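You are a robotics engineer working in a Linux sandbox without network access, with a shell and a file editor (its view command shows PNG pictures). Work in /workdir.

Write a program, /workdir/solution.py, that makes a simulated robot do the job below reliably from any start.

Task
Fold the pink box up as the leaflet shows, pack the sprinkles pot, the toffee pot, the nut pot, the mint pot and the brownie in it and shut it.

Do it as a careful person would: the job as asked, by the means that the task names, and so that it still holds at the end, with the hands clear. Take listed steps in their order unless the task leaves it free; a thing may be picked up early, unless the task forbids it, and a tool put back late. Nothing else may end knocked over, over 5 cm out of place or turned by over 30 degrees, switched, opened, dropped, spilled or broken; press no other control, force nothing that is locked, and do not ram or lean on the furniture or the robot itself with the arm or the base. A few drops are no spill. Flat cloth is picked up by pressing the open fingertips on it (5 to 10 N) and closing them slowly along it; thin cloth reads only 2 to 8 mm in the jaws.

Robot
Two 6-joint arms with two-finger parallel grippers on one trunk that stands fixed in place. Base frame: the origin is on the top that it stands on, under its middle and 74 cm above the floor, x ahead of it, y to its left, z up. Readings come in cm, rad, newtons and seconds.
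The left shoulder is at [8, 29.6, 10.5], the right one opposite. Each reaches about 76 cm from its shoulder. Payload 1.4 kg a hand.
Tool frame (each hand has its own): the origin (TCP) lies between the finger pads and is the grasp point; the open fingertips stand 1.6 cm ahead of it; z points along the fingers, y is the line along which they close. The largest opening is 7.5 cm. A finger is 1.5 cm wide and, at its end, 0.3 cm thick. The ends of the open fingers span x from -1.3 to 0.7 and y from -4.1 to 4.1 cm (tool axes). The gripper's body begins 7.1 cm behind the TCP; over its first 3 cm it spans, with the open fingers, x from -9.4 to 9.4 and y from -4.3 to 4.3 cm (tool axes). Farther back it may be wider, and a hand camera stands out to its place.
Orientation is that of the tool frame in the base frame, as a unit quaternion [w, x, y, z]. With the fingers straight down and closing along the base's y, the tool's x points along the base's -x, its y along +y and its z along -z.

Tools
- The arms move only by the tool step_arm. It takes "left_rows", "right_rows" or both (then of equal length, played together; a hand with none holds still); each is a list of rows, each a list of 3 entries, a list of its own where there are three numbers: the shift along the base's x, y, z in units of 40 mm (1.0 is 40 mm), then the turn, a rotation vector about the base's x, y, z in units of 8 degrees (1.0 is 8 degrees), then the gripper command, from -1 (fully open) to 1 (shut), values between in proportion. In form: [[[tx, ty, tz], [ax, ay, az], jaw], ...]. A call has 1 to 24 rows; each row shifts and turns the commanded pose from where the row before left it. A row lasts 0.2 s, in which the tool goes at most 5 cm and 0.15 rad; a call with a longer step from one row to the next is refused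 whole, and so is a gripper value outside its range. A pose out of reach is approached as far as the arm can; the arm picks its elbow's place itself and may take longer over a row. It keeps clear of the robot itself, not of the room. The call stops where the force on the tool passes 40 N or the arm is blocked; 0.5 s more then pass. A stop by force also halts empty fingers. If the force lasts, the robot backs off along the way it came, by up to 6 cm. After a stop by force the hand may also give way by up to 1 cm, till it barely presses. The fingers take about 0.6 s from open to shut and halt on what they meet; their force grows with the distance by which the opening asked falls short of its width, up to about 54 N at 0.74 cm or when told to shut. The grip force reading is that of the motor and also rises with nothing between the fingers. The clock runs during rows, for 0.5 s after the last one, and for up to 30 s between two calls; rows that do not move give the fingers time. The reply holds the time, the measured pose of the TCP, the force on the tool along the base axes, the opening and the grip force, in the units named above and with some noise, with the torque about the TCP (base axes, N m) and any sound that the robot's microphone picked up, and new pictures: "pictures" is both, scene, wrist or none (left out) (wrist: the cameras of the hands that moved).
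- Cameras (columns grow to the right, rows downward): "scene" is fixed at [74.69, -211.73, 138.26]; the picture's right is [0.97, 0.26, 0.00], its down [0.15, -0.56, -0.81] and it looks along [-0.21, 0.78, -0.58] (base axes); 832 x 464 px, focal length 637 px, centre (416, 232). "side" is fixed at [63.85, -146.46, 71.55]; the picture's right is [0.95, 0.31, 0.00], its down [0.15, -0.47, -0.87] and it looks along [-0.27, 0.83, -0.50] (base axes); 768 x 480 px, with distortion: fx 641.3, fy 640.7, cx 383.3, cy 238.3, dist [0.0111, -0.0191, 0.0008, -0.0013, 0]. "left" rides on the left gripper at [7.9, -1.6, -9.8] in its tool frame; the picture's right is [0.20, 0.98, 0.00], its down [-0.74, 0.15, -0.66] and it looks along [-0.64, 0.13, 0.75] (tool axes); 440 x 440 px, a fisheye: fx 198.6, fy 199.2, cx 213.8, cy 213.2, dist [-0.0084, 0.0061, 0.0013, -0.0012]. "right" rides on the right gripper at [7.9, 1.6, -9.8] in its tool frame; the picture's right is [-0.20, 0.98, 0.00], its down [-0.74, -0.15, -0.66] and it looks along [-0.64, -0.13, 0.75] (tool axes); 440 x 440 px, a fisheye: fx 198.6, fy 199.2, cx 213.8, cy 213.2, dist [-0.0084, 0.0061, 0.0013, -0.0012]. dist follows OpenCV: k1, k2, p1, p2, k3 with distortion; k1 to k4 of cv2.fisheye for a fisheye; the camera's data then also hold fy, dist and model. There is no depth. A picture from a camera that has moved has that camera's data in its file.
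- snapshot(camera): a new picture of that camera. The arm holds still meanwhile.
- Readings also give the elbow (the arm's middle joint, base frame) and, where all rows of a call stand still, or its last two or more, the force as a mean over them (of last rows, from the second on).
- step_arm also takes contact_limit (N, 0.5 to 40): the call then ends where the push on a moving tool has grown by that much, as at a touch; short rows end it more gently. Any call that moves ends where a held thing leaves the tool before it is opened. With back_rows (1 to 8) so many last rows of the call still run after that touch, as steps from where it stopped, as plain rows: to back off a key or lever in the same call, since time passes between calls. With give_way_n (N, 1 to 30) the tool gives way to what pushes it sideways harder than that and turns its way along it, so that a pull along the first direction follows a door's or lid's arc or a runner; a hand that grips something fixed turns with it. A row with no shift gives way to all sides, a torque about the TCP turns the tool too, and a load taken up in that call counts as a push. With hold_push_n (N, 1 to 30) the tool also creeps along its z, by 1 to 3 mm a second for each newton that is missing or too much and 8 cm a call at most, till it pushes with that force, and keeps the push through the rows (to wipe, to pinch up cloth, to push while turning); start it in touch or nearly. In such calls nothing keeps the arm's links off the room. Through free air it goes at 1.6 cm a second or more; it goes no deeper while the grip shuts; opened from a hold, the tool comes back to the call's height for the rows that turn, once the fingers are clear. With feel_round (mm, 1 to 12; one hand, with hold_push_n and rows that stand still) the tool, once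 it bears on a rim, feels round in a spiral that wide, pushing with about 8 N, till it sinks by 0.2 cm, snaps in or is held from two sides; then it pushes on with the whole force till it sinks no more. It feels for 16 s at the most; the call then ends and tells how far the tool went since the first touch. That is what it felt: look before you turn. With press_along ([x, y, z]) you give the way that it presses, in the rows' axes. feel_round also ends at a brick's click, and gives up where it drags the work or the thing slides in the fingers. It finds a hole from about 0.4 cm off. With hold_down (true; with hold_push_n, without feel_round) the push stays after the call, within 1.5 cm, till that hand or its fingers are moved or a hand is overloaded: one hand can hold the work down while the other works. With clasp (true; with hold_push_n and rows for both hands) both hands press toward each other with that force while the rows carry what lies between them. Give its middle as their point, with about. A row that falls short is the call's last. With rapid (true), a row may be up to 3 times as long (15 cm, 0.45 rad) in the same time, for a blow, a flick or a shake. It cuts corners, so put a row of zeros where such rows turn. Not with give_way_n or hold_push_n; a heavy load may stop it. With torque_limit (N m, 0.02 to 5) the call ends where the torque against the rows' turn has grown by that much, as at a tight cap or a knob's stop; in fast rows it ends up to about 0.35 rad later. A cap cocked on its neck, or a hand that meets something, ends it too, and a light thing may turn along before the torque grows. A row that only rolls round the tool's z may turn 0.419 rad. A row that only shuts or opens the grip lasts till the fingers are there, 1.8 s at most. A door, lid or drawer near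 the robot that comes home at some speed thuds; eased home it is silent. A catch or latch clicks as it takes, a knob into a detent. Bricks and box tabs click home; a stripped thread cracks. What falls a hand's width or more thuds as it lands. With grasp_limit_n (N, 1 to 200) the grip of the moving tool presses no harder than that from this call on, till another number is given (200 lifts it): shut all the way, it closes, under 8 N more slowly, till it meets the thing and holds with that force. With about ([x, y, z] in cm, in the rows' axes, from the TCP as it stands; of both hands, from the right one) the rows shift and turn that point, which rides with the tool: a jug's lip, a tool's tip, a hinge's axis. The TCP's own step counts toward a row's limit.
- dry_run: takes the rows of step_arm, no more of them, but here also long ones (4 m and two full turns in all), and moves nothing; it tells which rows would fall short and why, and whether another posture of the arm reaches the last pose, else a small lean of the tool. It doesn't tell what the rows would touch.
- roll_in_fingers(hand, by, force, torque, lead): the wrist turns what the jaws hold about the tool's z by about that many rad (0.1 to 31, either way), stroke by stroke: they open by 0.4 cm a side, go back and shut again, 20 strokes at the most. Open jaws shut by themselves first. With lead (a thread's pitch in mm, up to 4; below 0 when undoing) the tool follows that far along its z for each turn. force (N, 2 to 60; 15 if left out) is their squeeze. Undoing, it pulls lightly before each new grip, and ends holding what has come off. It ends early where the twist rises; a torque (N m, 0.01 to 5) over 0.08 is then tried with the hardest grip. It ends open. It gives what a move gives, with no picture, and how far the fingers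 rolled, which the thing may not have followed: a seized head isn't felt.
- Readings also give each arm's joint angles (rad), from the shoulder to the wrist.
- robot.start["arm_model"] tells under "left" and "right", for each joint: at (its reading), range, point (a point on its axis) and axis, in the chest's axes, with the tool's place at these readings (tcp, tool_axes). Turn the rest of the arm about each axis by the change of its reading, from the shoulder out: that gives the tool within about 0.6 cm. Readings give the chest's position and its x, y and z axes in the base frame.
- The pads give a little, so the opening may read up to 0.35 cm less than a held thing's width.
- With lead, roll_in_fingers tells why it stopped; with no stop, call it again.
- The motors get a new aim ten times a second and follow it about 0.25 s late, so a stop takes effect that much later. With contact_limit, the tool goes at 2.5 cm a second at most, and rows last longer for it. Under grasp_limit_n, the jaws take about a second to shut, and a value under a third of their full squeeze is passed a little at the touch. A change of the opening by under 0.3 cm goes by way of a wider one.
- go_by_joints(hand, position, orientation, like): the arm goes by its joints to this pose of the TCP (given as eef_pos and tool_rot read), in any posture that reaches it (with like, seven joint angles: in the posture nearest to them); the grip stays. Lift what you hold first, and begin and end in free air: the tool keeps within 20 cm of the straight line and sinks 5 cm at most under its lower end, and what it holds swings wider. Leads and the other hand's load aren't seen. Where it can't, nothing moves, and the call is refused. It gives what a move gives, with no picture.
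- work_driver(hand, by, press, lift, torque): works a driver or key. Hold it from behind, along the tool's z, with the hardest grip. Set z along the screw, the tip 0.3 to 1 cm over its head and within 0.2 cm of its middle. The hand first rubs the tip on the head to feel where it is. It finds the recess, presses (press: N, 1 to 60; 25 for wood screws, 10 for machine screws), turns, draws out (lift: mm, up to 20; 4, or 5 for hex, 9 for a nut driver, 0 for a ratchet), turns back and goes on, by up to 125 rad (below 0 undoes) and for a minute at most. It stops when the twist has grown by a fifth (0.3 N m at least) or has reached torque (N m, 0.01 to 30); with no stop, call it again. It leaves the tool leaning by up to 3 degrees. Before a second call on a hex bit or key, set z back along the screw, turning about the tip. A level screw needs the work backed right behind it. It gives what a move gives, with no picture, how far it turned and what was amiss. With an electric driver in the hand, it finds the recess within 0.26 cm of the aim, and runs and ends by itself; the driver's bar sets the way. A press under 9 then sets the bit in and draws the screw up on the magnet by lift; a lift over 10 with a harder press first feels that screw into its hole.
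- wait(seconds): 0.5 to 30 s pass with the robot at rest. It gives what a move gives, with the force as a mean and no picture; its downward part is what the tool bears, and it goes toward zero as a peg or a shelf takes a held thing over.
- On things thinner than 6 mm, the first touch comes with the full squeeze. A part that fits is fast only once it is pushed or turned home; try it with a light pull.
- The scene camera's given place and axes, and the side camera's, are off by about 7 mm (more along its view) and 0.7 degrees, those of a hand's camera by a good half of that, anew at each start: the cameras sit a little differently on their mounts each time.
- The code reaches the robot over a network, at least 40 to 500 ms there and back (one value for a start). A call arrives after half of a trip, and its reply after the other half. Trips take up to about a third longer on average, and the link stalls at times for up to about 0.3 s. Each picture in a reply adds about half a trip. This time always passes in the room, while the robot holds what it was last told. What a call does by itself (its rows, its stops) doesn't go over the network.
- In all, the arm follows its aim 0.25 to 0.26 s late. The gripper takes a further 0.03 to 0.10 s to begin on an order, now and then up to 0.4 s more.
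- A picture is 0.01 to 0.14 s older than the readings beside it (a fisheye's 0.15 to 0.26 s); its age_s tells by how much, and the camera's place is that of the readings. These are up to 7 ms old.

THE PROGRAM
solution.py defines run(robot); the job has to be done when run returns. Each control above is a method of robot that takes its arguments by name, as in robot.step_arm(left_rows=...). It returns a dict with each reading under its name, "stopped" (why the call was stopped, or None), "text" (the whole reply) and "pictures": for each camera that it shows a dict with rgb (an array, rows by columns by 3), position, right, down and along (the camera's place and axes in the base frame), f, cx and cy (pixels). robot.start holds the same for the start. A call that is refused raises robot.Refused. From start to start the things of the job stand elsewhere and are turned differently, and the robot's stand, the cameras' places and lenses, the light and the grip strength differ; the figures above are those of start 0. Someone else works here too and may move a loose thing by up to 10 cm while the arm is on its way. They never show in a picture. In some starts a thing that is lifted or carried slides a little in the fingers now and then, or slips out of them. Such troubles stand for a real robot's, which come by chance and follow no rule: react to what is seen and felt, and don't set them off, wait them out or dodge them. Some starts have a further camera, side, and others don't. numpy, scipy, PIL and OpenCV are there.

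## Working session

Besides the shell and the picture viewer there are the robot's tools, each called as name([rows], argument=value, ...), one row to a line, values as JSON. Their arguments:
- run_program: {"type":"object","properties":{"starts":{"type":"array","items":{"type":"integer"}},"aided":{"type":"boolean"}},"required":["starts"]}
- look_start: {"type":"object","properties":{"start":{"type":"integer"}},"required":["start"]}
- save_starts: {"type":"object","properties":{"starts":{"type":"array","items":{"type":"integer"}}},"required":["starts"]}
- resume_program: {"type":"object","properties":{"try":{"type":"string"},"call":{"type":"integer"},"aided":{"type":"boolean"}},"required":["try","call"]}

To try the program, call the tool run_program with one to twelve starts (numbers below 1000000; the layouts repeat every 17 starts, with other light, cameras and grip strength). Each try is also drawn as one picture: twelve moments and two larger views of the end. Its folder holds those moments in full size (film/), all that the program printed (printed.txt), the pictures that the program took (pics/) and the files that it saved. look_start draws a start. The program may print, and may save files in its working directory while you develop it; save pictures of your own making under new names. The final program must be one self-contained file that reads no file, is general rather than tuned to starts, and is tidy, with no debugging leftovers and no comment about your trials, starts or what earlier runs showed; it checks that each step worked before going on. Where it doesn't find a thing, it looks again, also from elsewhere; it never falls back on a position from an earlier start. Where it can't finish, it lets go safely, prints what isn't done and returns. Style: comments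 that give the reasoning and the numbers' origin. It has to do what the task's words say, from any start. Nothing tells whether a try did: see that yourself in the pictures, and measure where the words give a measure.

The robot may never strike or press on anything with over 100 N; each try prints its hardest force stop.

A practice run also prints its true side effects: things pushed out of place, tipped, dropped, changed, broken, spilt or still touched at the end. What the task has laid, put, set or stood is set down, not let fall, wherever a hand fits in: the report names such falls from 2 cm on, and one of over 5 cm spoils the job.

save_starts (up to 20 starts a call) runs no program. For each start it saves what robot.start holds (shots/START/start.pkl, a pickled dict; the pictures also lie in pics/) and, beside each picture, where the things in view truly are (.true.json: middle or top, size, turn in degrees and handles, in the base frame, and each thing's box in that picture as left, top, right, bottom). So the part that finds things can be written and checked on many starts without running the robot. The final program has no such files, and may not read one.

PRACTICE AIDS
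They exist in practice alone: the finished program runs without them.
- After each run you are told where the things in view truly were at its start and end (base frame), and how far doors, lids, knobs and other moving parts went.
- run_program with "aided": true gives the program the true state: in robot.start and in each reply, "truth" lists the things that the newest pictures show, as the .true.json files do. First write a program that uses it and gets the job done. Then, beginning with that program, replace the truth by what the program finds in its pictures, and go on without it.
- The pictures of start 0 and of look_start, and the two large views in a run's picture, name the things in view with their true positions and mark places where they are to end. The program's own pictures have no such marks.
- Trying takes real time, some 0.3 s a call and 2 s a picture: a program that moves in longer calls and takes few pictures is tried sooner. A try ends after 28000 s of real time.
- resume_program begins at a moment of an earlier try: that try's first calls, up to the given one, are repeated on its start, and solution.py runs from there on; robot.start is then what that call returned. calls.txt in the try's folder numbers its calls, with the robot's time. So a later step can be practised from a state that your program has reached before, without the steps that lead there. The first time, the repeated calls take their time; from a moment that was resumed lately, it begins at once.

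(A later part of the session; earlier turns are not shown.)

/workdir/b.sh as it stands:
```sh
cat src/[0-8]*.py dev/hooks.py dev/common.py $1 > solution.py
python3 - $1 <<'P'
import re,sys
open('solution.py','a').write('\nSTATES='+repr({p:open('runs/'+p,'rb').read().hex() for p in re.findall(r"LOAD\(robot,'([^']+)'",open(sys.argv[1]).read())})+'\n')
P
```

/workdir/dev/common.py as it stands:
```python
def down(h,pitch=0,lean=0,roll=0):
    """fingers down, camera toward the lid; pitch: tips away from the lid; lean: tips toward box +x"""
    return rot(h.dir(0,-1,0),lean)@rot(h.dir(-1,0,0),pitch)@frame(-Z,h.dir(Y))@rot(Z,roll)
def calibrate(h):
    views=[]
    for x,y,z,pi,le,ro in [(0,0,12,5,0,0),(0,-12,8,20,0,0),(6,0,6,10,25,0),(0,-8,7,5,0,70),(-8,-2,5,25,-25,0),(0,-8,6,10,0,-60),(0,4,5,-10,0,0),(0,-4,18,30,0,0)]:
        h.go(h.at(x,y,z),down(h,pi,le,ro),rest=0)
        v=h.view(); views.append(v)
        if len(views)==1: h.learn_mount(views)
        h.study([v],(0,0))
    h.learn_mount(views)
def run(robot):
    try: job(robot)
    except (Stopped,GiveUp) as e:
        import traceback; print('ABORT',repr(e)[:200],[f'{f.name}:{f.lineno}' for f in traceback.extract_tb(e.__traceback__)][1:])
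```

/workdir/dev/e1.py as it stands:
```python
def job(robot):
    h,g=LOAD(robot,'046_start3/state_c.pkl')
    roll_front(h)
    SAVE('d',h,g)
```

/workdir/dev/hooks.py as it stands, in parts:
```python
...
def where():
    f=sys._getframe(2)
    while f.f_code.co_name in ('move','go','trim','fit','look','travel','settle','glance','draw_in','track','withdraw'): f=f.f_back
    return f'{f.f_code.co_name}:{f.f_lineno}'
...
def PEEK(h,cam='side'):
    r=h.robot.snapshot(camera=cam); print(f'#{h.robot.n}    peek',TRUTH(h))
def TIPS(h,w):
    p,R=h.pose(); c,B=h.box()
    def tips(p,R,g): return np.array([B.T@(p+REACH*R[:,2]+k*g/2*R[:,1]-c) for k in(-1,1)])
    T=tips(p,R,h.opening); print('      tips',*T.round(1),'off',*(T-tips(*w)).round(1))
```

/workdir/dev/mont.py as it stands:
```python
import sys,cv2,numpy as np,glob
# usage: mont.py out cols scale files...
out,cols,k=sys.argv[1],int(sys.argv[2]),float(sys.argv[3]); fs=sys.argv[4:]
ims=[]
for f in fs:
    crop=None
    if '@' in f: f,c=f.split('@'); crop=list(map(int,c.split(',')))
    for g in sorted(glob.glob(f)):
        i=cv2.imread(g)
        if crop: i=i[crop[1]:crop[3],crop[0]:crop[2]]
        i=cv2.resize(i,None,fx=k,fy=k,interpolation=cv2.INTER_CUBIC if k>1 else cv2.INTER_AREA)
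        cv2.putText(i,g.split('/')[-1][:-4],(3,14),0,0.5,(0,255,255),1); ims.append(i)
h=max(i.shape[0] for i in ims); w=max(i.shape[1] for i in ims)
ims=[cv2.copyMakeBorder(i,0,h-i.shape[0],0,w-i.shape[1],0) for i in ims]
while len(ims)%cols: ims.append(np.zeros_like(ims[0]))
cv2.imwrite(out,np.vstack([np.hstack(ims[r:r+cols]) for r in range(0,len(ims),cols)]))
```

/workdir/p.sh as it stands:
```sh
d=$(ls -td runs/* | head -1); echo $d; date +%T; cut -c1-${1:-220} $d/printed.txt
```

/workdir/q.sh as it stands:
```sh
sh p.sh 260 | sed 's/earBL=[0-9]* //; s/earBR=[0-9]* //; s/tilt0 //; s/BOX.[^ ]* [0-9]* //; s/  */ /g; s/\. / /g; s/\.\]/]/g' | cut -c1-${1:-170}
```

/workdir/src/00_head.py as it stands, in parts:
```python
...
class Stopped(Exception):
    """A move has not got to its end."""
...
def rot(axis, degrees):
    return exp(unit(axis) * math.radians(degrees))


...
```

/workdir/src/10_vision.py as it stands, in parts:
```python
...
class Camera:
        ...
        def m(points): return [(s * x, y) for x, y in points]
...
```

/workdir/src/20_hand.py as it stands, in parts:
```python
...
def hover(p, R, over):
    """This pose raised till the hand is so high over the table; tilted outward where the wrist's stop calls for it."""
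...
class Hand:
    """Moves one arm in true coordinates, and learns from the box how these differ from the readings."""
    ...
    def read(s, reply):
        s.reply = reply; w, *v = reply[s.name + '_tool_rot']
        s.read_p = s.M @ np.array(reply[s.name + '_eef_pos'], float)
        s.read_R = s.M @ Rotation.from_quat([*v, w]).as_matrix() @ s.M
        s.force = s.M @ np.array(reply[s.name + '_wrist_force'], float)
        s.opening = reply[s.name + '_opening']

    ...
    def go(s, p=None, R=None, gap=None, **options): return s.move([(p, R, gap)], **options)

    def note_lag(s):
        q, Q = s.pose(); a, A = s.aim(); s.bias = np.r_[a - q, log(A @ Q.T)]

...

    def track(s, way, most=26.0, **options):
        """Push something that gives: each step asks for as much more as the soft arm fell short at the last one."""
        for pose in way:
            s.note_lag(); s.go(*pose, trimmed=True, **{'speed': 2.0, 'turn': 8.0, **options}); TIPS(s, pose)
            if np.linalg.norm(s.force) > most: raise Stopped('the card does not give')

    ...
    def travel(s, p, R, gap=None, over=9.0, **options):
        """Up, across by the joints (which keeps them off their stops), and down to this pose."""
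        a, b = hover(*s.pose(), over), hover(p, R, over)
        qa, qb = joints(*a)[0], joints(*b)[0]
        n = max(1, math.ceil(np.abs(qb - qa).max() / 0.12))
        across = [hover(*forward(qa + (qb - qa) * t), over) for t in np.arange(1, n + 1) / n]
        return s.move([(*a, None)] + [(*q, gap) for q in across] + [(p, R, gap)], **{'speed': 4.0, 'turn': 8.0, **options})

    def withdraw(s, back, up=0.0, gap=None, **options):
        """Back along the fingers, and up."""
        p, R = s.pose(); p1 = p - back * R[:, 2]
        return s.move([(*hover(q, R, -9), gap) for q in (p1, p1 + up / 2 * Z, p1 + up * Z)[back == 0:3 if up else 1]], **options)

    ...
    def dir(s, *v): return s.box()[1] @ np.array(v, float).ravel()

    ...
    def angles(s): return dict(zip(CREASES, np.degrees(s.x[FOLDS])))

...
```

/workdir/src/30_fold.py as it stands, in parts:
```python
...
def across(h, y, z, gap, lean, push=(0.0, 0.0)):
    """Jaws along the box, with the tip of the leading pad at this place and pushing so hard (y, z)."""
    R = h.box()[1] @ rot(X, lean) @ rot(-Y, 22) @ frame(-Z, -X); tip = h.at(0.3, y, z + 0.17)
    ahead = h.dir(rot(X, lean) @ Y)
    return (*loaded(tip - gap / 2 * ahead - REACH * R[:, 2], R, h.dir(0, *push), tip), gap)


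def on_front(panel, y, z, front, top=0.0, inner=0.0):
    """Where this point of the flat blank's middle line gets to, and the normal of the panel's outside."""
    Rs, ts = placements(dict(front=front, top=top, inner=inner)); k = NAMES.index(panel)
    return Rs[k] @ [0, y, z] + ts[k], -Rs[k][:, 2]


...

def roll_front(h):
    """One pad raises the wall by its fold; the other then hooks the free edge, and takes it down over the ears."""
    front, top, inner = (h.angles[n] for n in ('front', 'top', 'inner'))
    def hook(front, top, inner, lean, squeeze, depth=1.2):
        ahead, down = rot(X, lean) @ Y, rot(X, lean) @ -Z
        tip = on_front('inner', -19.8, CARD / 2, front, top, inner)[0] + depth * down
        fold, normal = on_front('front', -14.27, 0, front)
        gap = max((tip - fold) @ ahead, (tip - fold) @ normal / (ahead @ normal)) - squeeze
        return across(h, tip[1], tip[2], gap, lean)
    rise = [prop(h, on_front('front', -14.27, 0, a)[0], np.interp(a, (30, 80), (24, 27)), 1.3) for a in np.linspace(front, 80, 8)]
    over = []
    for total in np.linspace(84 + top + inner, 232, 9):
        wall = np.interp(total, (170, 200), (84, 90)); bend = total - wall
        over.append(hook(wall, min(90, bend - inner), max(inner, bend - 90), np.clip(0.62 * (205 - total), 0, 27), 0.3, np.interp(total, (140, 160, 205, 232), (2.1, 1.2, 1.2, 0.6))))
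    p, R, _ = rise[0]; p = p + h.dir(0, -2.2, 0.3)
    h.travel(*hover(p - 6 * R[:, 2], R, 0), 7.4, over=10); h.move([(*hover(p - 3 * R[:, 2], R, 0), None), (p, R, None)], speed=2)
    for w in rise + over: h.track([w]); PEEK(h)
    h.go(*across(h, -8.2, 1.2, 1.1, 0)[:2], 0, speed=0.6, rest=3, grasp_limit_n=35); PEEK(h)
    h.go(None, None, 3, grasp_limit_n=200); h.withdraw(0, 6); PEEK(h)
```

resume_program(try="046_start3", call=234, aided=true)

```text
start 3: the program ran to its end; ended at 488 s after 19 calls; force stops 0; side effects: kit box is still touched; kit box front is still touched; kit box left side is still touched; picture: runs/048_start3/film.png
truly, at the start (base frame, cm): pink box middle [28.0, -39.6, 0.2], turned 65.0 degrees; sprinkles pot middle [63.9, -45.2, 1.4], turned -133.0 degrees; pink box inside top [27.8, -39.6, 0.3], turned 65.0 degrees; toffee pot middle [25.9, -4.9, 1.4], turned -165.0 degrees; nut pot middle [50.9, -29.2, 1.4], turned 129.0 degrees; mint pot middle [53.1, -51.7, 1.4], turned 152.0 degrees; brownie middle [54.9, -60.0, 1.2], turned -46.0 degrees; pink box left side middle [23.2, -49.8, 0.2], turned to 0.0 degrees (shut 90.0, open 0.0); pink box left back ear middle [12.6, -44.8, 0.2], turned to 0.0 degrees (shut 90.0, open 0.0); black shaft seal middle [28.3, 15.6, 0.7], turned -43.0 degrees; pink box left front ear middle [33.8, -54.8, 0.2], turned to -0.0 degrees (shut 90.0, open 0.0); pink box back wall middle [17.4, -34.6, 0.2], turned to -0.0 degrees (shut 90.0, open 0.0); pink box left lid wing middle [2.6, -39.0, 0.2], turned to 0.0 degrees (shut 90.0, open 0.0); pink box front wall middle [38.6, -44.6, 0.2], turned to -0.0 degrees (shut 90.0, open 0.0); pink box lid middle [7.2, -29.9, 0.2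], turned to 0.0 degrees (shut 90.0, open 0.0); pink box wall top middle [41.2, -45.9, 0.2], turned to -0.0 degrees (shut 90.0, open 0.0)
truly, at the end (base frame, cm): pink box middle [23.2, -29.3, 0.2], turned 40.0 degrees; sprinkles pot middle [63.9, -45.2, 1.4], turned -133.0 degrees; pink box inside top [23.1, -29.1, 0.3], turned 40.0 degrees; toffee pot middle [25.2, -2.5, 1.4], turned 168.0 degrees; nut pot middle [50.9, -29.2, 1.4], turned 129.0 degrees; mint pot middle [54.5, -53.9, 1.4], turned 150.0 degrees; brownie middle [54.9, -60.0, 1.2], turned -46.0 degrees; pink box inner wall middle [29.0, -36.1, 7.8], turned to 3.9 degrees (shut 90.0, open 0.0); pink box wall top middle [30.0, -37.2, 5.4], turned to 45.3 degrees (shut 90.0, open 0.0); pink box front wall middle [29.6, -36.8, 2.6], turned to 73.1 degrees (shut 90.0, open 0.0); pink box back wall middle [15.6, -20.3, 0.2], turned to 0.1 degrees (shut 90.0, open 0.0); pink box left front ear middle [24.2, -40.4, 3.4], turned to 84.1 degrees (shut 90.0, open 0.0); pink box left back ear middle [11.9, -26.3, 3.3], turned to 73.8 degrees (shut 90.0, open 0.0); pink box right back ear middle [22.5, -17.2, 3.6], turned to 72.7 degrees (shut 90.0, open 0.0); pink box right front ear middle [34.6, -31.6, 3.7], turned to 82.5 degrees (shut 90.0, open 0.0); pink box right side middle [30.6, -22.9, 2.5], turned to 64.0 degrees (shut 90.0, open 0.0)
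truly, parts that move: pink box left side turns from 90 (shut) to 0 (open) degrees: 0 at the start, 0 to 75.1 on the way, 75.1 at the end; pink box left back ear turns from 90 (shut) to 0 (open) degrees: 0 at the start, 0 to 73.9 on the way, 73.8 at the end; pink box left front ear turns from 90 (shut) to 0 (open) degrees: -0 at the start, -0 to 85.9 on the way, 84.1 at the end; pink box back wall turns from 90 (shut) to 0 (open) degrees: -0 at the start, -0 to 0.3 on the way, 0.1 at the end; pink box left lid wing turns from 90 (shut) to 0 (open) degrees: 0 at the start, 0 to 0 on the way, 0 at the end; pink box front wall turns from 90 (shut) to 0 (open) degrees: -0 at the start, -0 to 78.5 on the way, 73.1 at the end; pink box lid turns from 90 (shut) to 0 (open) degrees: 0 at the start, 0 to 0 on the way, 0 at the end; pink box wall top turns from 90 (shut) to 0 (open) degrees: -0 at the start, -0 to 52.6 on the way, 45.3 at the end
3.7] off [ 0.1 -0.4 -0. ] [ 0.1 -0.3 -0.2]
#240    peek BOX[23.2,-29.3,0.2] 40 tilt0 earBL=74 earBR=73 earFL=63 earFR=62 front=14 inner=5 sideR=65 top=53
#241r roll_front:867  t=481 box[ -0.08 -10.8    4.37] err[-0.06 -0.62 -0.21] r[-1.9 -0.3  0.4] F[-1. -1. -2.] o=7.4/7.40 g=0.6  
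      tips [  0.6 -13.6   1.5] [ 0.6 -6.8  4.4] off [ 0.3 -0.5 -0.1] [ 0.3 -0.4 -0.3]
#242    peek BOX[23.2,-29.3,0.2] 40 tilt0 earBL=74 earBR=73 earFL=63 earFR=62 front=21 inner=5 sideR=65 top=53
#243r roll_front:867  t=482 box[ -0.11 -10.39   5.2 ] err[ 0.16 -1.1  -0.34] r[-3.1 -0.7  0.3] F[ 1. -3. -2.] o=7.4/7.40 g=1.0  
      tips [  0.5 -13.2   2.3] [ 0.5 -6.4  5.2] off [ 0.2 -0.6 -0.1] [ 0.2 -0.5 -0.2]
#244    peek BOX[23.2,-29.3,0.2] 40 tilt0 earBL=74 earBR=73 earFL=63 earFR=62 front=31 inner=5 sideR=65 top=53
#245r roll_front:867  t=483 box[-0.15 -9.87  5.83] err[ 0.34 -1.65 -0.51] r[-4.3 -1.2  0.2] F[-1. -5.  1.] o=7.41/7.40 g=1.2  
      tips [  0.5 -12.6   2.9] [ 0.5 -5.8  5.9] off [ 0.2 -0.6 -0.1] [ 0.2 -0.6 -0.2]
#246    peek BOX[23.2,-29.3,0.2] 40 tilt0 earBL=74 earBR=73 earFL=70 earFR=62 front=41 inner=5 sideR=65 top=53
#247r roll_front:867  t=484 box[-0.37 -8.77  6.47] err[ 0.3  -1.79 -0.59] r[-4.8 -1.6  0.4] F[ 2. -5. -1.] o=7.41/7.40 g=1.7  
      tips [  0.3 -11.4   3.5] [ 0.3 -4.7  6.6] off [ 0.  -0.2 -0. ] [-0.  -0.1 -0.1]
#248    peek BOX[23.2,-29.3,0.2] 40 tilt0 earBL=74 earBR=73 earFL=78 earFR=72 front=57 inner=5 sideR=64 top=52
#249r roll_front:867  t=485 box[-0.41 -7.87  6.86] err[ 0.22 -1.8  -0.71] r[-4.8 -1.5  1.2] F[-1. -6. -1.] o=7.46/7.40 g=1.8  
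      tips [  0.3 -10.5   3.8] [ 0.2 -3.8  7.1] off [-0.  -0.1 -0.1] [-0.1  0.  -0.1]
#250    peek BOX[23.2,-29.3,0.2] 40 tilt0 earBL=74 earBR=73 earFL=82 earFR=78 front=67 inner=5 sideR=64 top=51
#251r roll_front:867  t=486 box[-0.4  -7.13  7.14] err[ 0.15 -1.9  -0.82] r[-5.6 -1.4  2. ] F[ 1. -6. -2.] o=7.46/7.40 g=2.5  
      tips [ 0.3 -9.8  4.1] [ 0.2 -3.1  7.4] off [-0.  -0.2 -0.1] [-0.1 -0.1 -0.2]
#252    peek BOX[23.2,-29.3,0.2] 40 tilt0 earBL=74 earBR=73 earFL=86 earFR=90 front=78 inner=4 sideR=64 top=49
#253r roll_front:867  t=488 box[-0.36 -8.17  6.89] err[0. 0. 0.] r[0. 0. 0.] F[-2. -1. -1.] o=6.05/5.74 g=0.6 stopped in row 1 (right hand): the held thing left the tool; the commanded pose is now the measured one 
ABORT Stopped('stopped in row 1 (right hand): the held thing left the tool; the commanded pose is now the measured one') ['job:981', 'roll_front:867', 'track:464', 'go:451', 'move:448']
```

```bash
cd /workdir && cat > r.sh <<'E'
sh q.sh 190 | sed 's/box\[.*F\[/F[/; s/ [a-z_]*:\([0-9]*\) t=[0-9]*/ \1/; s/#[0-9]* peek//' | paste -sd' ' | sed 's/ #\([0-9]*\)/\n#\1/g; s/  */ /g' | cut -c1-${1:-220}
E
sh r.sh
```

```text
runs/048_start3 22:51:10
#235r 866 F[-0 3 -1] o=7.4/7.40 g=0.0 
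#236r 866 F[0 0 0] o=7.4/7.40 g=0.1 
#237r 867 F[ 0 -3 -1] o=7.4/7.40 g=0.2 tips [ 0.3 -14.1 0.5] [ 0.3 -7.3 3.5] off [ 0 -0.1 -0.2] [-0 -0.1 -0.2] earFL=63 earFR=62 front=11 inner=5 sideR=65 top=53
#239r 867 F[ 0 -3 -0] o=7.41/7.40 g=0.1 tips [ 0.4 -13.8 0.8] [ 0.4 -7 3.7] off [ 0.1 -0.4 -0 ] [ 0.1 -0.3 -0.2] earFL=63 earFR=62 front=14 inner=5 sideR=65 top=53
#241r 867 F[-1 -1 -2] o=7.4/7.40 g=0.6 tips [ 0.6 -13.6 1.5] [ 0.6 -6.8 4.4] off [ 0.3 -0.5 -0.1] [ 0.3 -0.4 -0.3] earFL=63 earFR=62 front=21 inner=5 sideR=65 top=53
#243r 867 F[ 1 -3 -2] o=7.4/7.40 g=1.0 tips [ 0.5 -13.2 2.3] [ 0.5 -6.4 5.2] off [ 0.2 -0.6 -0.1] [ 0.2 -0.5 -0.2] earFL=63 earFR=62 front=31 inner=5 sideR=65 top=53
#245r 867 F[-1 -5 1] o=7.41/7.40 g=1.2 tips [ 0.5 -12.6 2.9] [ 0.5 -5.8 5.9] off [ 0.2 -0.6 -0.1] [ 0.2 -0.6 -0.2] earFL=70 earFR=62 front=41 inner=5 sideR=65 top=53
#247r 867 F[ 2 -5 -1] o=7.41/7.40 g=1.7 tips [ 0.3 -11.4 3.5] [ 0.3 -4.7 6.6] off [ 0 -0.2 -0 ] [-0 -0.1 -0.1] earFL=78 earFR=72 front=57 inner=5 sideR=64 top=52
#249r 867 F[-1 -6 -1] o=7.46/7.40 g=1.8 tips [ 0.3 -10.5 3.8] [ 0.2 -3.8 7.1] off [-0 -0.1 -0.1] [-0.1 0 -0.1] earFL=82 earFR=78 front=67 inner=5 sideR=64 top=51
#251r 867 F[ 1 -6 -2] o=7.46/7.40 g=2.5 tips [ 0.3 -9.8 4.1] [ 0.2 -3.1 7.4] off [-0 -0.2 -0.1] [-0.1 -0.1 -0.2] earFL=86 earFR=90 front=78 inner=4 sideR=64 top=49
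#253r 867 F[-2 -1 -1] o=6.05/5.74 g=0.6 stopped in row 1 (right hand): the held thing left the tool; the commanded pose is now the ABORT Stopped('stopped in row 1 (right hand): the held thing left the tool; the commanded
```

```bash
cd /workdir && python3 - <<'E'
s=open('src/20_hand.py').read()
s=s.replace('''            s.note_lag(); s.go(*pose, trimmed=True, **{'speed': 2.0, 'turn': 8.0, **options}); TIPS(s, pose)
''','''            s.note_lag(); s.press([pose], **{'speed': 2.0, 'turn': 8.0, **options}); TIPS(s, pose)
''')
s=s.replace('''    def track(s''','''    def press(s, way, **options):
        """A move against card that is not gripped: the robot may take its sliding for a lost load, and stop."""
        bias = s.bias
        for pose in way:
            for last in (False, False, True):
                s.bias = bias; why = s.go(*pose, trimmed=True, may_stop=not last, **options)
                if not why: break
                if 'left the tool' not in why: raise Stopped(why)

    def track(s''')
open('src/20_hand.py','w').write(s)
s=open('dev/hooks.py').read()
s=s.replace("'track','withdraw'","'track','withdraw','press'")
open('dev/hooks.py','w').write(s)
s=open('src/30_fold.py').read()
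s=s.replace("for a in np.linspace(front, 80, 8)]","for a in np.linspace(front, 86, 8)]")
s=s.replace("np.linspace(84 + top + inner, 232, 9)","np.linspace(80 + top + inner, 232, 10)").replace("np.interp(total, (170, 200), (84, 90))","np.interp(total, (170, 200), (86, 90))")
open('src/30_fold.py','w').write(s)
E
sh b.sh dev/e1.py && python3 dev/mock.py 3 2>&1 | head -30
```

```text
mock done
```

resume_program(try="046_start3", call=234, aided=true)

```text
start 3: the program ran to its end; ended at 509 s after 46 calls; force stops 0; side effects: kit box is still touched; kit box left side is still touched; kit box left back ear is still touched; kit box inner is still touched; picture: runs/049_start3/film.png
truly, at the start (base frame, cm): pink box middle [28.0, -39.6, 0.2], turned 65.0 degrees; sprinkles pot middle [63.9, -45.2, 1.4], turned -133.0 degrees; pink box inside top [27.8, -39.6, 0.3], turned 65.0 degrees; toffee pot middle [25.9, -4.9, 1.4], turned -165.0 degrees; nut pot middle [50.9, -29.2, 1.4], turned 129.0 degrees; mint pot middle [53.1, -51.7, 1.4], turned 152.0 degrees; brownie middle [54.9, -60.0, 1.2], turned -46.0 degrees; pink box left side middle [23.2, -49.8, 0.2], turned to 0.0 degrees (shut 90.0, open 0.0); pink box left back ear middle [12.6, -44.8, 0.2], turned to 0.0 degrees (shut 90.0, open 0.0); black shaft seal middle [28.3, 15.6, 0.7], turned -43.0 degrees; pink box left front ear middle [33.8, -54.8, 0.2], turned to -0.0 degrees (shut 90.0, open 0.0); pink box back wall middle [17.4, -34.6, 0.2], turned to -0.0 degrees (shut 90.0, open 0.0); pink box left lid wing middle [2.6, -39.0, 0.2], turned to 0.0 degrees (shut 90.0, open 0.0); pink box front wall middle [38.6, -44.6, 0.2], turned to -0.0 degrees (shut 90.0, open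 0.0); pink box lid middle [7.2, -29.9, 0.2], turned to 0.0 degrees (shut 90.0, open 0.0); pink box wall top middle [41.2, -45.9, 0.2], turned to -0.0 degrees (shut 90.0, open 0.0)
truly, at the end (base frame, cm): pink box middle [23.4, -27.6, 2.4], turned 34.0 degrees; sprinkles pot middle [63.9, -45.2, 1.4], turned -133.0 degrees; pink box inside top [23.3, -27.4, 2.5], turned 34.0 degrees; toffee pot middle [25.2, -2.5, 1.4], turned 168.0 degrees; nut pot middle [50.9, -29.2, 1.4], turned 129.0 degrees; mint pot middle [54.5, -53.9, 1.4], turned 150.0 degrees; brownie middle [54.9, -60.0, 1.2], turned -46.0 degrees; pink box wall top middle [29.3, -36.2, 9.8], turned to 35.3 degrees (shut 90.0, open 0.0); pink box front wall middle [28.9, -35.6, 7.1], turned to 56.8 degrees (shut 90.0, open 0.0); pink box inner wall middle [28.8, -35.5, 12.5], turned to 1.9 degrees (shut 90.0, open 0.0); pink box left front ear middle [22.6, -38.3, 7.9], turned to 77.1 degrees (shut 90.0, open 0.0); pink box left back ear middle [12.1, -23.0, 3.2], turned to 73.7 degrees (shut 90.0, open 0.0); pink box back wall middle [17.0, -18.1, 0.2], turned to 14.3 degrees (shut 90.0, open 0.0); pink box right front ear middle [33.7, -30.8, 7.9], turned to 76.7 degrees (shut 90.0, open 0.0); pink box left side middle [15.3, -32.4, 4.8], turned to 73.1 degrees (shut 90.0, open 0.0); pink box right back ear middle [23.3, -15.3, 3.2], turned to 72.3 degrees (shut 90.0, open 0.0)
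truly, parts that move: pink box left side turns from 90 (shut) to 0 (open) degrees: 0 at the start, 0 to 76.7 on the way, 73.1 at the end; pink box left back ear turns from 90 (shut) to 0 (open) degrees: 0 at the start, 0 to 73.9 on the way, 73.7 at the end; pink box left front ear turns from 90 (shut) to 0 (open) degrees: -0 at the start, -0 to 105 on the way, 77.1 at the end; pink box back wall turns from 90 (shut) to 0 (open) degrees: -0 at the start, -0.4 to 14.3 on the way, 14.3 at the end; pink box left lid wing turns from 90 (shut) to 0 (open) degrees: 0 at the start, 0 to 0 on the way, 0 at the end; pink box front wall turns from 90 (shut) to 0 (open) degrees: -0 at the start, -0 to 93.8 on the way, 56.8 at the end; pink box lid turns from 90 (shut) to 0 (open) degrees: 0 at the start, 0 to 0 on the way, 0 at the end; pink box wall top turns from 90 (shut) to 0 (open) degrees: -0 at the start, -0 to 64 on the way, 35.3 at the end
5] off [ 0.1 -0.1  0.2] [ 0.2 -0.   0.2]
#265    peek BOX[23.1,-29.2,0.3] 41 tilt1 earBL=74 earBR=73 earFL=89 earFR=91 front=82 inner=4 sideL=76 top=48
#266r roll_front:876  t=497 box[-0.23 -6.36  4.21] err[ 0.72 -1.36  0.26] r[-3.  -1.8  1.8] F[ 1. -6. -1.] o=5.13/5.09 g=1.9  
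      tips [ 0.4 -8.9  2.5] [ 0.4 -3.7  2.7] off [0.1 0.1 0.3] [0.1 0.2 0.3]
#267    peek BOX[23.1,-29.2,0.2] 41 tilt0 earBL=74 earBR=73 earFL=96 earFR=99 front=88 inner=4 sideL=76 top=45
#268r roll_front:876  t=498 box[-0.33 -6.56  3.58] err[ 0.71 -1.23  0.42] r[-3.  -1.9  1.5] F[ 0. -5.  3.] o=4.64/4.66 g=1.4  
      tips [ 0.3 -8.9  2. ] [ 0.3 -4.2  2. ] off [-0.   0.1  0.2] [0.  0.1 0.2]
#269    peek BOX[23.1,-29.1,0.2] 41 tilt0 earBL=74 earBR=73 earFL=96 earFR=98 front=88 inner=4 sideL=76 top=43
#270r roll_front:876  t=501 box[-0.43 -7.39  3.02] err[0. 0. 0.] r[0. 0. 0.] F[-0. -0. -2.] o=4.13/4.14 g=0.8 stopped in row 1 (right hand): the held thing left the tool; the commanded pose is now the measured one 
#271r roll_front:876  t=501 box[-0.41 -7.48  3.05] err[0. 0. 0.] r[0. 0. 0.] F[-0. -0.  1.] o=4.13/4.14 g=0.7 stopped in row 1 (right hand): the held thing left the tool; the commanded pose is now the measured one 
#272r roll_front:876  t=502 box[-0.39 -7.15  2.87] err[ 0.65 -1.43  0.33] r[-4.  -1.4  2. ] F[ 1. -3.  5.] o=4.17/4.14 g=4.8  
      tips [ 0.3 -9.3  1.3] [ 0.2 -5.1  1.3] off [-0.  -0.3 -0. ] [-0.1 -0.2 -0.1]
#273    peek BOX[23.0,-29.0,0.2] 42 tilt0 earBL=74 earBR=73 earFL=90 earFR=93 front=83 inner=5 sideR=74 top=52
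#274r roll_front:876  t=504 box[-0.41 -8.42  2.79] err[ 0.57 -2.59  0.53] r[-7.3 -0.7  2.4] F[-1. -4. 13.] o=3.71/3.51 g=17.9  
      tips [  0.2 -10.4   1.3] [ 0.2 -6.7  1.1] off [-0.1 -1.4  0.3] [-0.1 -1.2  0.1]
#275    peek BOX[23.4,-28.7,0.2] 38 tilt0 earBL=74 earBR=72 earFL=84 earFR=84 front=73 inner=5 sideL=76 top=61
#276r roll_front:877  t=506 box[-0.6  -9.04  2.97] err[-0.27 -0.28  0.02] r[-0.8  0.9  0.5] F[-1.  1.  1.] o=3.37/0.00 g=31.0  
#277    peek BOX[22.7,-27.1,0.2] 34 tilt0 earBL=74 earBR=72 earFL=76 earFR=76 front=54 inner=6 sideL=74 top=64
#278r roll_front:878  t=508 box[-0.57 -9.07  2.98] err[-0.25 -0.28  0.02] r[-0.9  0.9  0.6] F[-2.  2.  2.] o=3.37/3.00 g=30.6  
#279r roll_front:878  t=509 box[-0.31 -9.59  8.83] err[ 0.25 -0.51 -0.15] r[-1.  -0.6  0.1] F[ 0. -1. -4.] o=3.29/3.00 g=29.3  
#280    peek BOX[23.4,-27.6,2.4] 34 tilt14 back=14 earBL=74 earBR=72 earFL=77 earFR=77 front=57 inner=2 sideL=73 top=35
=== saved d at call 280
```

```bash
cd /workdir && sh r.sh | tail -n +9
```

```text
#247r 876 F[ 1 -5 1] o=7.39/7.40 g=1.9 tips [ 0.5 -11.5 3.6] [ 0.4 -4.8 6.6] off [ 0.2 -0.6 -0.1] [ 0.1 -0.5 -0.3] earFL=79 earFR=74 front=60 inner=5 sideR=63 top=52
#249r 876 F[-0 -7 1] o=7.46/7.40 g=1.9 tips [ 0.3 -10 3.9] [ 0.2 -3.4 7.2] off [ 0 -0 -0.2] [-0.1 0 -0.2] earFL=84 earFR=86 front=74 inner=5 sideR=63 top=50
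#251r 876 F[ 1 -7 -3] o=7.47/7.40 g=3.2 tips [ 0.3 -9.2 4.1] [ 0.3 -2.5 7.5] off [ 0 -0.1 -0.1] [-0 -0.1 -0.1] earFL=96 earFR=101 front=88 inner=4 sideR=64 top=43
#253r 876 F[-1 -3 0] o=5.66/5.63 g=9.7 tips [ 0.3 -9 4.8] [ 0.4 -4 7.4] off [0 0.3 0.3] [0.1 0.3 0.3] earFL=98 earFR=103 front=90 inner=3 sideR=65 top=39
#255r 876 F[-1 -6 10] o=6.05/5.98 g=5.2 tips [ 0.3 -8.8 4.4] [ 0.4 -3.5 7.3] off [-0 0.5 0.4] [0.1 0.5 0.6] earFL=105 earFR=108 front=94 inner=3 sideR=66 top=38
#257r 876 F[-2 -9 22] o=6.19/5.98 g=18.5 tips [ 0.2 -8.6 4 ] [ 0.3 -3.2 6.9] off [-0.1 0.6 0.6] [-0 0.6 0.7] earFL=105 earFR=109 front=94 inner=4 sideR=67 top=41
#259r 876 F[-0 -0 -1] o=5.97/5.98 g=0.5 stopped in row 1 (right hand): the held thing left the tool; the commanded pose is now the me
#260r 876 F[ 0 -4 0] o=5.96/5.98 g=1.7 tips [ 0.4 -9.7 2.3] [ 0.4 -4.1 4.4] off [ 0.1 -0.5 -0.7] [ 0.1 -0.5 -0.8] earFL=84 earFR=83 front=71 inner=4 sideR=72 top=52
#262r 876 F[ 0 -6 -1] o=5.98/5.98 g=2.0 tips [ 0.5 -9.3 2.9] [ 0.4 -3.5 4.4] off [ 0.2 -0.1 0.1] [0.1 0.1 0.2] tilt1 earFL=86 earFR=88 front=80 inner=4 sideR=72 top=50
#264r 876 F[ 1 -5 0] o=5.49/5.47 g=2.1 tips [ 0.4 -9.1 2.7] [ 0.5 -3.7 3.5] off [ 0.1 -0.1 0.2] [ 0.2 -0 0.2] tilt1 earFL=89 earFR=91 front=82 inner=4 sideL=76 top=48
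#266r 876 F[ 1 -6 -1] o=5.13/5.09 g=1.9 tips [ 0.4 -8.9 2.5] [ 0.4 -3.7 2.7] off [0.1 0.1 0.3] [0.1 0.2 0.3] earFL=96 earFR=99 front=88 inner=4 sideL=76 top=45
#268r 876 F[ 0 -5 3] o=4.64/4.66 g=1.4 tips [ 0.3 -8.9 2 ] [ 0.3 -4.2 2 ] off [-0 0.1 0.2] [0 0.1 0.2] earFL=96 earFR=98 front=88 inner=4 sideL=76 top=43
#270r 876 F[-0 -0 -2] o=4.13/4.14 g=0.8 stopped in row 1 (right hand): the held thing left the tool; the commanded pose is now the 
#271r 876 F[-0 -0 1] o=4.13/4.14 g=0.7 stopped in row 1 (right hand): the held thing left the tool; the commanded pose is now the m
#272r 876 F[ 1 -3 5] o=4.17/4.14 g=4.8 tips [ 0.3 -9.3 1.3] [ 0.2 -5.1 1.3] off [-0 -0.3 -0 ] [-0.1 -0.2 -0.1] earFL=90 earFR=93 front=83 inner=5 sideR=74 top=52
#274r 876 F[-1 -4 13] o=3.71/3.51 g=17.9 tips [ 0.2 -10.4 1.3] [ 0.2 -6.7 1.1] off [-0.1 -1.4 0.3] [-0.1 -1.2 0.1] earFL=84 earFR=84 front=73 inner=5 sideL=76 top=61
#276r 877 F[-1 1 1] o=3.37/0.00 g=31.0 earFL=76 earFR=76 front=54 inner=6 sideL=74 top=64
#278r 878 F[-2 2 2] o=3.37/3.00 g=30.6 
#279r 878 F[ 0 -1 -4] o=3.29/3.00 g=29.3 tilt14 back=14 earFL=77 earFR=77 front=57 inner=2 sideL=73 top=35 === saved d at call 280
```

```bash
cd /workdir && ls runs/049_start3/pics/*.png | tr '\n' ' ' | sed 's#runs/049_start3/pics/##g'; python3 - <<'E'
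import glob,subprocess
f=sorted(glob.glob('runs/049_start3/pics/*_side.png'))
sel=f[6:14]
subprocess.run(['python3','dev/mont.py','/tmp/m.png','4','3']+[x+'@310,170,450,300' for x in sel])
E
```

```text
286_right.png 290_side.png 292_side.png 294_side.png 296_side.png 298_side.png 300_side.png 302_side.png 304_side.png 306_side.png 308_side.png 310_side.png 313_side.png 315_side.png 318_side.png 320_side.png 322_side.png 326_side.png 328_side.png 330_side.png 333_side.png 
```

View /tmp/m.png

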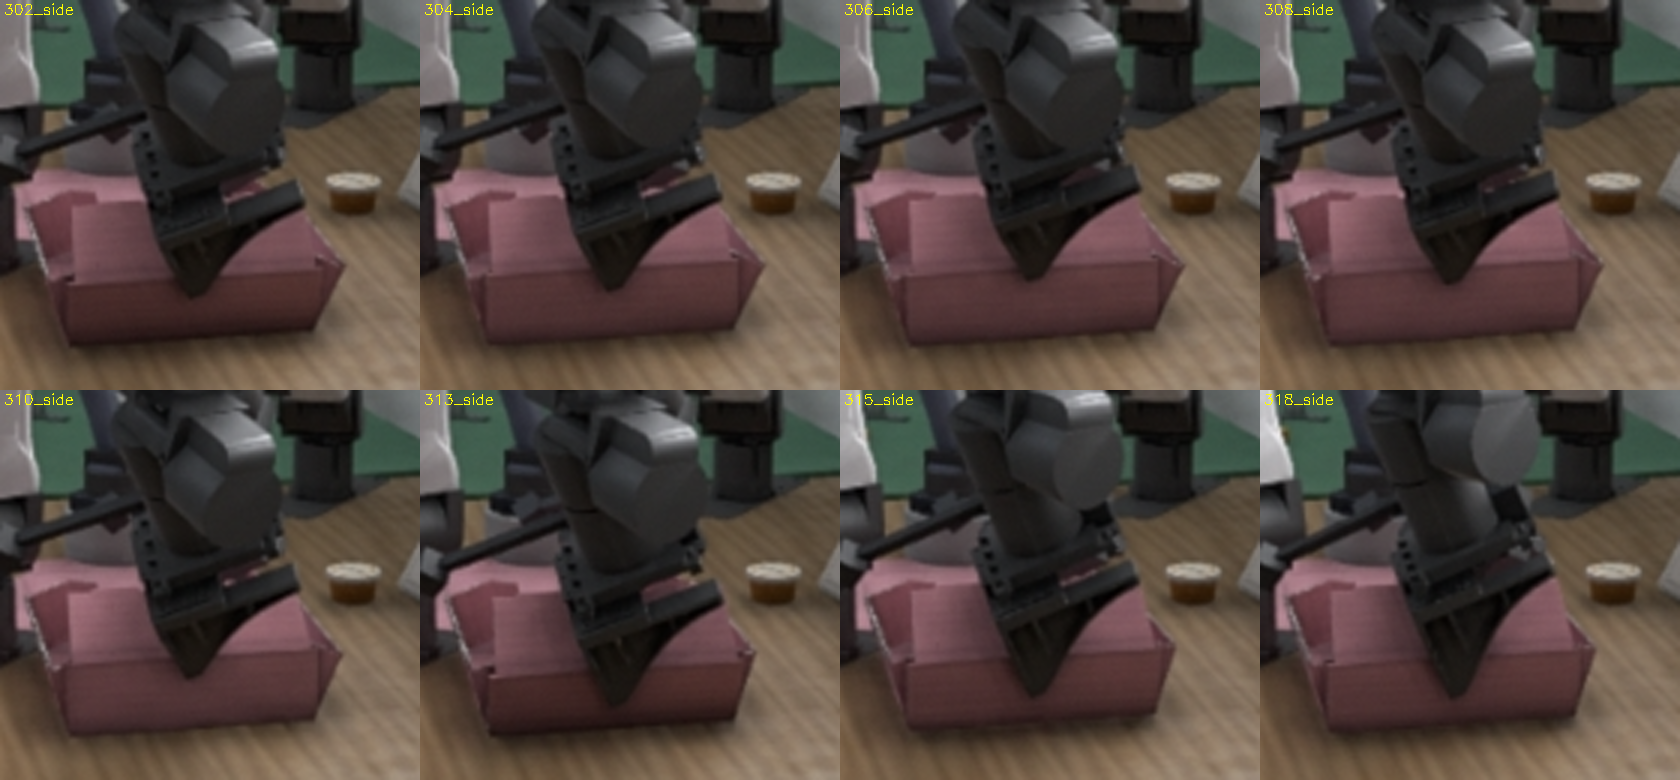

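```bash
cd /workdir && python3 - <<'E'
s=open('src/30_fold.py').read()
i=s.index('def roll_front(h):')
s=s[:i]+'''def roll_front(h):
    """Push the front wall up by its creased inner wall, press that over the ears, and squeeze the two together."""
    front, bend, gap = h.angles['front'], h.angles['top'] + h.angles['inner'], 3.3
    def pose(front, bend, lean):
        tip, _ = on_front('inner', -16.4, 0, front, bend - 5, 5)
        tip -= 0.3 * np.clip((190 - front - bend) / 20, 0, 1) * rot(X, lean) @ Y
        return across(h, tip[1], tip[2], gap, lean)
    rise = [pose(front + (77 - front) * t, bend + 6, 26 - 11 * t) for t in np.linspace(0, 1, 7)]
    over = [pose(78 + 9 * t * t, bend + 6 + (92 - bend) * t, 15) for t in (0.2, 0.4, 0.6, 0.8, 1)]
    down = [across(h, y, z, gap, lean) for y, z, lean in ((-6.7, 4.8, 13), (-6.2, 4.1, 9), (-6.0, 3.2, 4), (-6.0, 2.3, 0), (-6.0, 1.6, 0))]
    p, R, _ = rise[0]; p = p + h.dir(0, -2.0, 0)
    h.travel(*hover(p - 5 * R[:, 2], R, 0), gap, over=10); h.go(p, R, speed=2)
    for w in rise + over + down: h.track([w]); PEEK(h)
    h.note_lag(); h.press([across(h, -7.2, 1.5, 2.1, 0), (*across(h, -8.2, 1.4, 1.1, 0)[:2], 0)], speed=0.6, rest=3, grasp_limit_n=35); PEEK(h)
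    h.go(None, None, 3, grasp_limit_n=200); h.withdraw(0, 6); PEEK(h)
'''
open('src/30_fold.py','w').write(s)
E
sh b.sh dev/e1.py && python3 dev/mock.py 3 2>&1 | head -30
```

```text
mock done
```

resume_program(try="046_start3", call=234, aided=true)

```text
start 3: the program ran to its end; ended at 492 s after 27 calls; force stops 1, the hardest at 45 N; side effects: kit box is still touched; kit box inner is still touched; picture: runs/050_start3/film.png
truly, at the start (base frame, cm): pink box middle [28.0, -39.6, 0.2], turned 65.0 degrees; sprinkles pot middle [63.9, -45.2, 1.4], turned -133.0 degrees; pink box inside top [27.8, -39.6, 0.3], turned 65.0 degrees; toffee pot middle [25.9, -4.9, 1.4], turned -165.0 degrees; nut pot middle [50.9, -29.2, 1.4], turned 129.0 degrees; mint pot middle [53.1, -51.7, 1.4], turned 152.0 degrees; brownie middle [54.9, -60.0, 1.2], turned -46.0 degrees; pink box left side middle [23.2, -49.8, 0.2], turned to 0.0 degrees (shut 90.0, open 0.0); pink box left back ear middle [12.6, -44.8, 0.2], turned to 0.0 degrees (shut 90.0, open 0.0); black shaft seal middle [28.3, 15.6, 0.7], turned -43.0 degrees; pink box left front ear middle [33.8, -54.8, 0.2], turned to -0.0 degrees (shut 90.0, open 0.0); pink box back wall middle [17.4, -34.6, 0.2], turned to -0.0 degrees (shut 90.0, open 0.0); pink box left lid wing middle [2.6, -39.0, 0.2], turned to 0.0 degrees (shut 90.0, open 0.0); pink box front wall middle [38.6, -44.6, 0.2], turned to -0.0 degrees (shut 90.0, open 0.0); pink box lid middle [7.2, -29.9, 0.2], turned to 0.0 degrees (shut 90.0, open 0.0); pink box wall top middle [41.2, -45.9, 0.2], turned to -0.0 degrees (shut 90.0, open 0.0)
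truly, at the end (base frame, cm): pink box middle [23.2, -29.3, 0.2], turned 40.0 degrees; sprinkles pot middle [63.9, -45.2, 1.4], turned -133.0 degrees; pink box inside top [23.1, -29.1, 0.3], turned 40.0 degrees; toffee pot middle [25.2, -2.5, 1.4], turned 168.0 degrees; nut pot middle [50.9, -29.2, 1.4], turned 129.0 degrees; mint pot middle [54.5, -53.9, 1.4], turned 150.0 degrees; brownie middle [54.9, -60.0, 1.2], turned -46.0 degrees; pink box wall top middle [28.7, -35.8, 5.3], turned to 72.8 degrees (shut 90.0, open 0.0); pink box inner wall middle [26.9, -33.6, 5.8], turned to 5.7 degrees (shut 90.0, open 0.0); pink box front wall middle [29.0, -36.1, 2.7], turned to 93.6 degrees (shut 90.0, open 0.0); pink box back wall middle [15.6, -20.3, 0.2], turned to 0.1 degrees (shut 90.0, open 0.0); pink box right back ear middle [21.9, -17.7, 3.2], turned to 72.6 degrees (shut 90.0, open 0.0); pink box left back ear middle [12.2, -26.0, 3.0], turned to 73.8 degrees (shut 90.0, open 0.0); pink box left front ear middle [22.8, -39.0, 3.0], turned to 123.4 degrees (shut 90.0, open 0.0); pink box right front ear middle [33.0, -29.8, 3.1], turned to 135.7 degrees (shut 90.0, open 0.0); pink box right side middle [30.2, -23.3, 2.7], turned to 77.8 degrees (shut 90.0, open 0.0)
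truly, parts that move: pink box left side turns from 90 (shut) to 0 (open) degrees: 0 at the start, 0 to 75.1 on the way, 75.1 at the end; pink box left back ear turns from 90 (shut) to 0 (open) degrees: 0 at the start, 0 to 73.9 on the way, 73.8 at the end; pink box left front ear turns from 90 (shut) to 0 (open) degrees: -0 at the start, -0 to 123.4 on the way, 123.4 at the end; pink box back wall turns from 90 (shut) to 0 (open) degrees: -0 at the start, -0 to 0.1 on the way, 0.1 at the end; pink box left lid wing turns from 90 (shut) to 0 (open) degrees: 0 at the start, 0 to 0 on the way, 0 at the end; pink box front wall turns from 90 (shut) to 0 (open) degrees: -0 at the start, -0 to 93.7 on the way, 93.6 at the end; pink box lid turns from 90 (shut) to 0 (open) degrees: 0 at the start, 0 to 0 on the way, 0 at the end; pink box wall top turns from 90 (shut) to 0 (open) degrees: -0 at the start, -0 to 72.8 on the way, 72.8 at the end
    peek BOX[23.2,-29.3,0.2] 40 tilt0 earBL=74 earBR=73 earFL=78 earFR=79 front=57 inner=6 sideR=65 top=72
#249r roll_front:872  t=485 box[ -0.19 -11.11   7.82] err[ 0.39 -0.8   0.05] r[-2.3 -1.8  1.2] F[ 1. -4.  2.] o=3.24/3.30 g=0.0  
      tips [  0.5 -12.3   5.9] [ 0.4 -9.1  6.7] off [ 0.2 -0.1  0.1] [ 0.1 -0.1  0. ]
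#250    peek BOX[23.2,-29.3,0.2] 40 tilt0 earBL=74 earBR=73 earFL=85 earFR=92 front=69 inner=6 sideR=66 top=72
#251r roll_front:872  t=486 box[ -0.28 -10.71   7.75] err[ 0.44 -0.79  0.24] r[-2.1 -2.   0.7] F[-0. -4.  7.] o=3.25/3.30 g=0.0  
      tips [  0.4 -11.9   5.8] [ 0.4 -8.7  6.7] off [0.1 0.  0.2] [ 0.1 -0.   0.2]
#252    peek BOX[23.2,-29.3,0.1] 40 tilt0 earBL=74 earBR=73 earFL=91 earFR=99 front=73 inner=6 sideR=66 top=71
#253r roll_front:872  t=487 box[-0.33 -9.85  7.52] err[ 0.44 -0.14  0.41] r[-0.5 -2.1 -0.3] F[ 0. -4.  7.] o=3.25/3.30 g=0.4  
      tips [  0.3 -11.    5.6] [ 0.3 -7.9  6.5] off [-0.   0.7  0.2] [0.  0.6 0.2]
#254    peek BOX[23.2,-29.3,0.1] 40 tilt0 earBL=74 earBR=73 earFL=104 earFR=113 front=82 inner=6 sideR=69 top=72
#255r roll_front:872  t=488 box[-0.32 -9.62  7.34] err[0.45 0.45 0.66] r[ 1.3 -2.2 -1.1] F[-0. -2.  9.] o=3.27/3.30 g=0.4  
      tips [  0.3 -10.7   5.4] [ 0.3 -7.6  6.3] off [0.  0.6 0.2] [0.  0.6 0.3]
#256    peek BOX[23.2,-29.3,0.1] 40 tilt0 earBL=74 earBR=73 earFL=110 earFR=120 front=86 inner=6 sideR=71 top=72
#257r roll_front:872  t=490 box[-0.34 -8.91  7.01] err[0.44 1.37 0.84] r[ 3.5 -2.1 -1.2] F[ 2. -2. 14.] o=3.31/3.30 g=1.2  
      tips [  0.3 -10.    5. ] [ 0.3 -6.9  6. ] off [-0.   1.   0.1] [-0.   0.9  0.3]
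#258    peek BOX[23.2,-29.3,0.1] 40 tilt0 earBL=74 earBR=73 earFL=122 earFR=134 front=94 inner=6 sideR=77 top=72
#259r roll_front:872  t=490 box[-0.36 -8.84  6.92] err[0.41 1.91 1.23] r[ 4.9 -2.3 -1.3] F[-1. -4. 24.] o=3.31/3.30 g=2.2  
      tips [  0.3 -10.    4.9] [ 0.3 -6.8  5.9] off [-0.   0.6  0.4] [-0.   0.5  0.4]
#260    peek BOX[23.2,-29.3,0.1] 40 tilt0 earBL=74 earBR=73 earFL=123 earFR=135 front=94 inner=6 sideR=77 top=72
#261r roll_front:872  t=492 box[-0.29 -8.64  7.1 ] err[0. 0. 0.] r[0. 0. 0.] F[-2. -4. 18.] o=3.26/3.30 g=0.5 stopped in row 1 (right hand): the force on the tool passed its limit at 45 N (the readings are from after the 
ABORT Stopped('stopped in row 1 (right hand): the force on the tool passed its limit at 45 N (the readings are from after the stop); the commanded pose is now the measured one') ['job:986', 'roll_front:872', 'track:473', 'press:468']
```

```bash
cd /workdir && sh r.sh | sed 's/tips \[[^]]*\]/tip/; s/off \[[^]]*\]/off/'
```

```text
runs/050_start3 23:08:11
#235r 871 F[-0 2 -1] o=3.26/3.30 g=0.0 
#236r 871 F[-0 -1 0] o=3.26/3.30 g=0.1 
#237r 872 F[-1 -3 0] o=3.26/3.30 g=0.2 tip [ 0.2 -15.1 2.9] off [-0.1 0 -0.3] earFL=63 earFR=62 front=16 inner=5 sideR=65 top=54
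#239r 872 F[-0 -3 0] o=3.26/3.30 g=0.0 tip [ 0.4 -14.5 4.2] off [ 0.1 -0.1 -0 ] earFL=63 earFR=62 front=23 inner=5 sideR=65 top=54
#241r 872 F[ 1 -5 0] o=3.25/3.30 g=0.2 tip [ 0.4 -14 5 ] off [ 0.1 -0.4 -0.1] earFL=63 earFR=62 front=30 inner=5 sideR=65 top=55
#243r 872 F[-0 -5 1] o=3.25/3.30 g=0.0 tip [ 0.4 -12.7 5.8] off [ 0.1 -0.1 -0 ] earFL=70 earFR=62 front=41 inner=5 sideR=65 top=62
#245r 872 F[-0 -4 1] o=3.24/3.30 g=0.0 tip [ 0.5 -11.6 6.3] off [ 0.2 -0.2 -0 ] earFL=74 earFR=68 front=47 inner=6 sideR=65 top=70
#247r 872 F[ 0 -3 1] o=3.24/3.30 g=0.0 tip [ 0.5 -10.5 6.6] off [ 0.2 -0.2 -0 ] earFL=78 earFR=79 front=57 inner=6 sideR=65 top=72
#249r 872 F[ 1 -4 2] o=3.24/3.30 g=0.0 tip [ 0.4 -9.1 6.7] off [ 0.1 -0.1 0 ] earFL=85 earFR=92 front=69 inner=6 sideR=66 top=72
#251r 872 F[-0 -4 7] o=3.25/3.30 g=0.0 tip [ 0.4 -8.7 6.7] off [ 0.1 -0 0.2] earFL=91 earFR=99 front=73 inner=6 sideR=66 top=71
#253r 872 F[ 0 -4 7] o=3.25/3.30 g=0.4 tip [ 0.3 -7.9 6.5] off [0 0.6 0.2] earFL=104 earFR=113 front=82 inner=6 sideR=69 top=72
#255r 872 F[-0 -2 9] o=3.27/3.30 g=0.4 tip [ 0.3 -7.6 6.3] off [0 0.6 0.3] earFL=110 earFR=120 front=86 inner=6 sideR=71 top=72
#257r 872 F[ 2 -2 14] o=3.31/3.30 g=1.2 tip [ 0.3 -6.9 6 ] off [-0 0.9 0.3] earFL=122 earFR=134 front=94 inner=6 sideR=77 top=72
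#259r 872 F[-1 -4 24] o=3.31/3.30 g=2.2 tip [ 0.3 -6.8 5.9] off [-0 0.5 0.4] earFL=123 earFR=135 front=94 inner=6 sideR=77 top=72
#261r 872 F[-2 -4 18] o=3.26/3.30 g=0.5 stopped in row 1 (right hand): the force on the tool passed its limit at 45 N (the readings ABORT Stopped('stopped in row 1 (right hand): the force on the tool passed its limit at 
```

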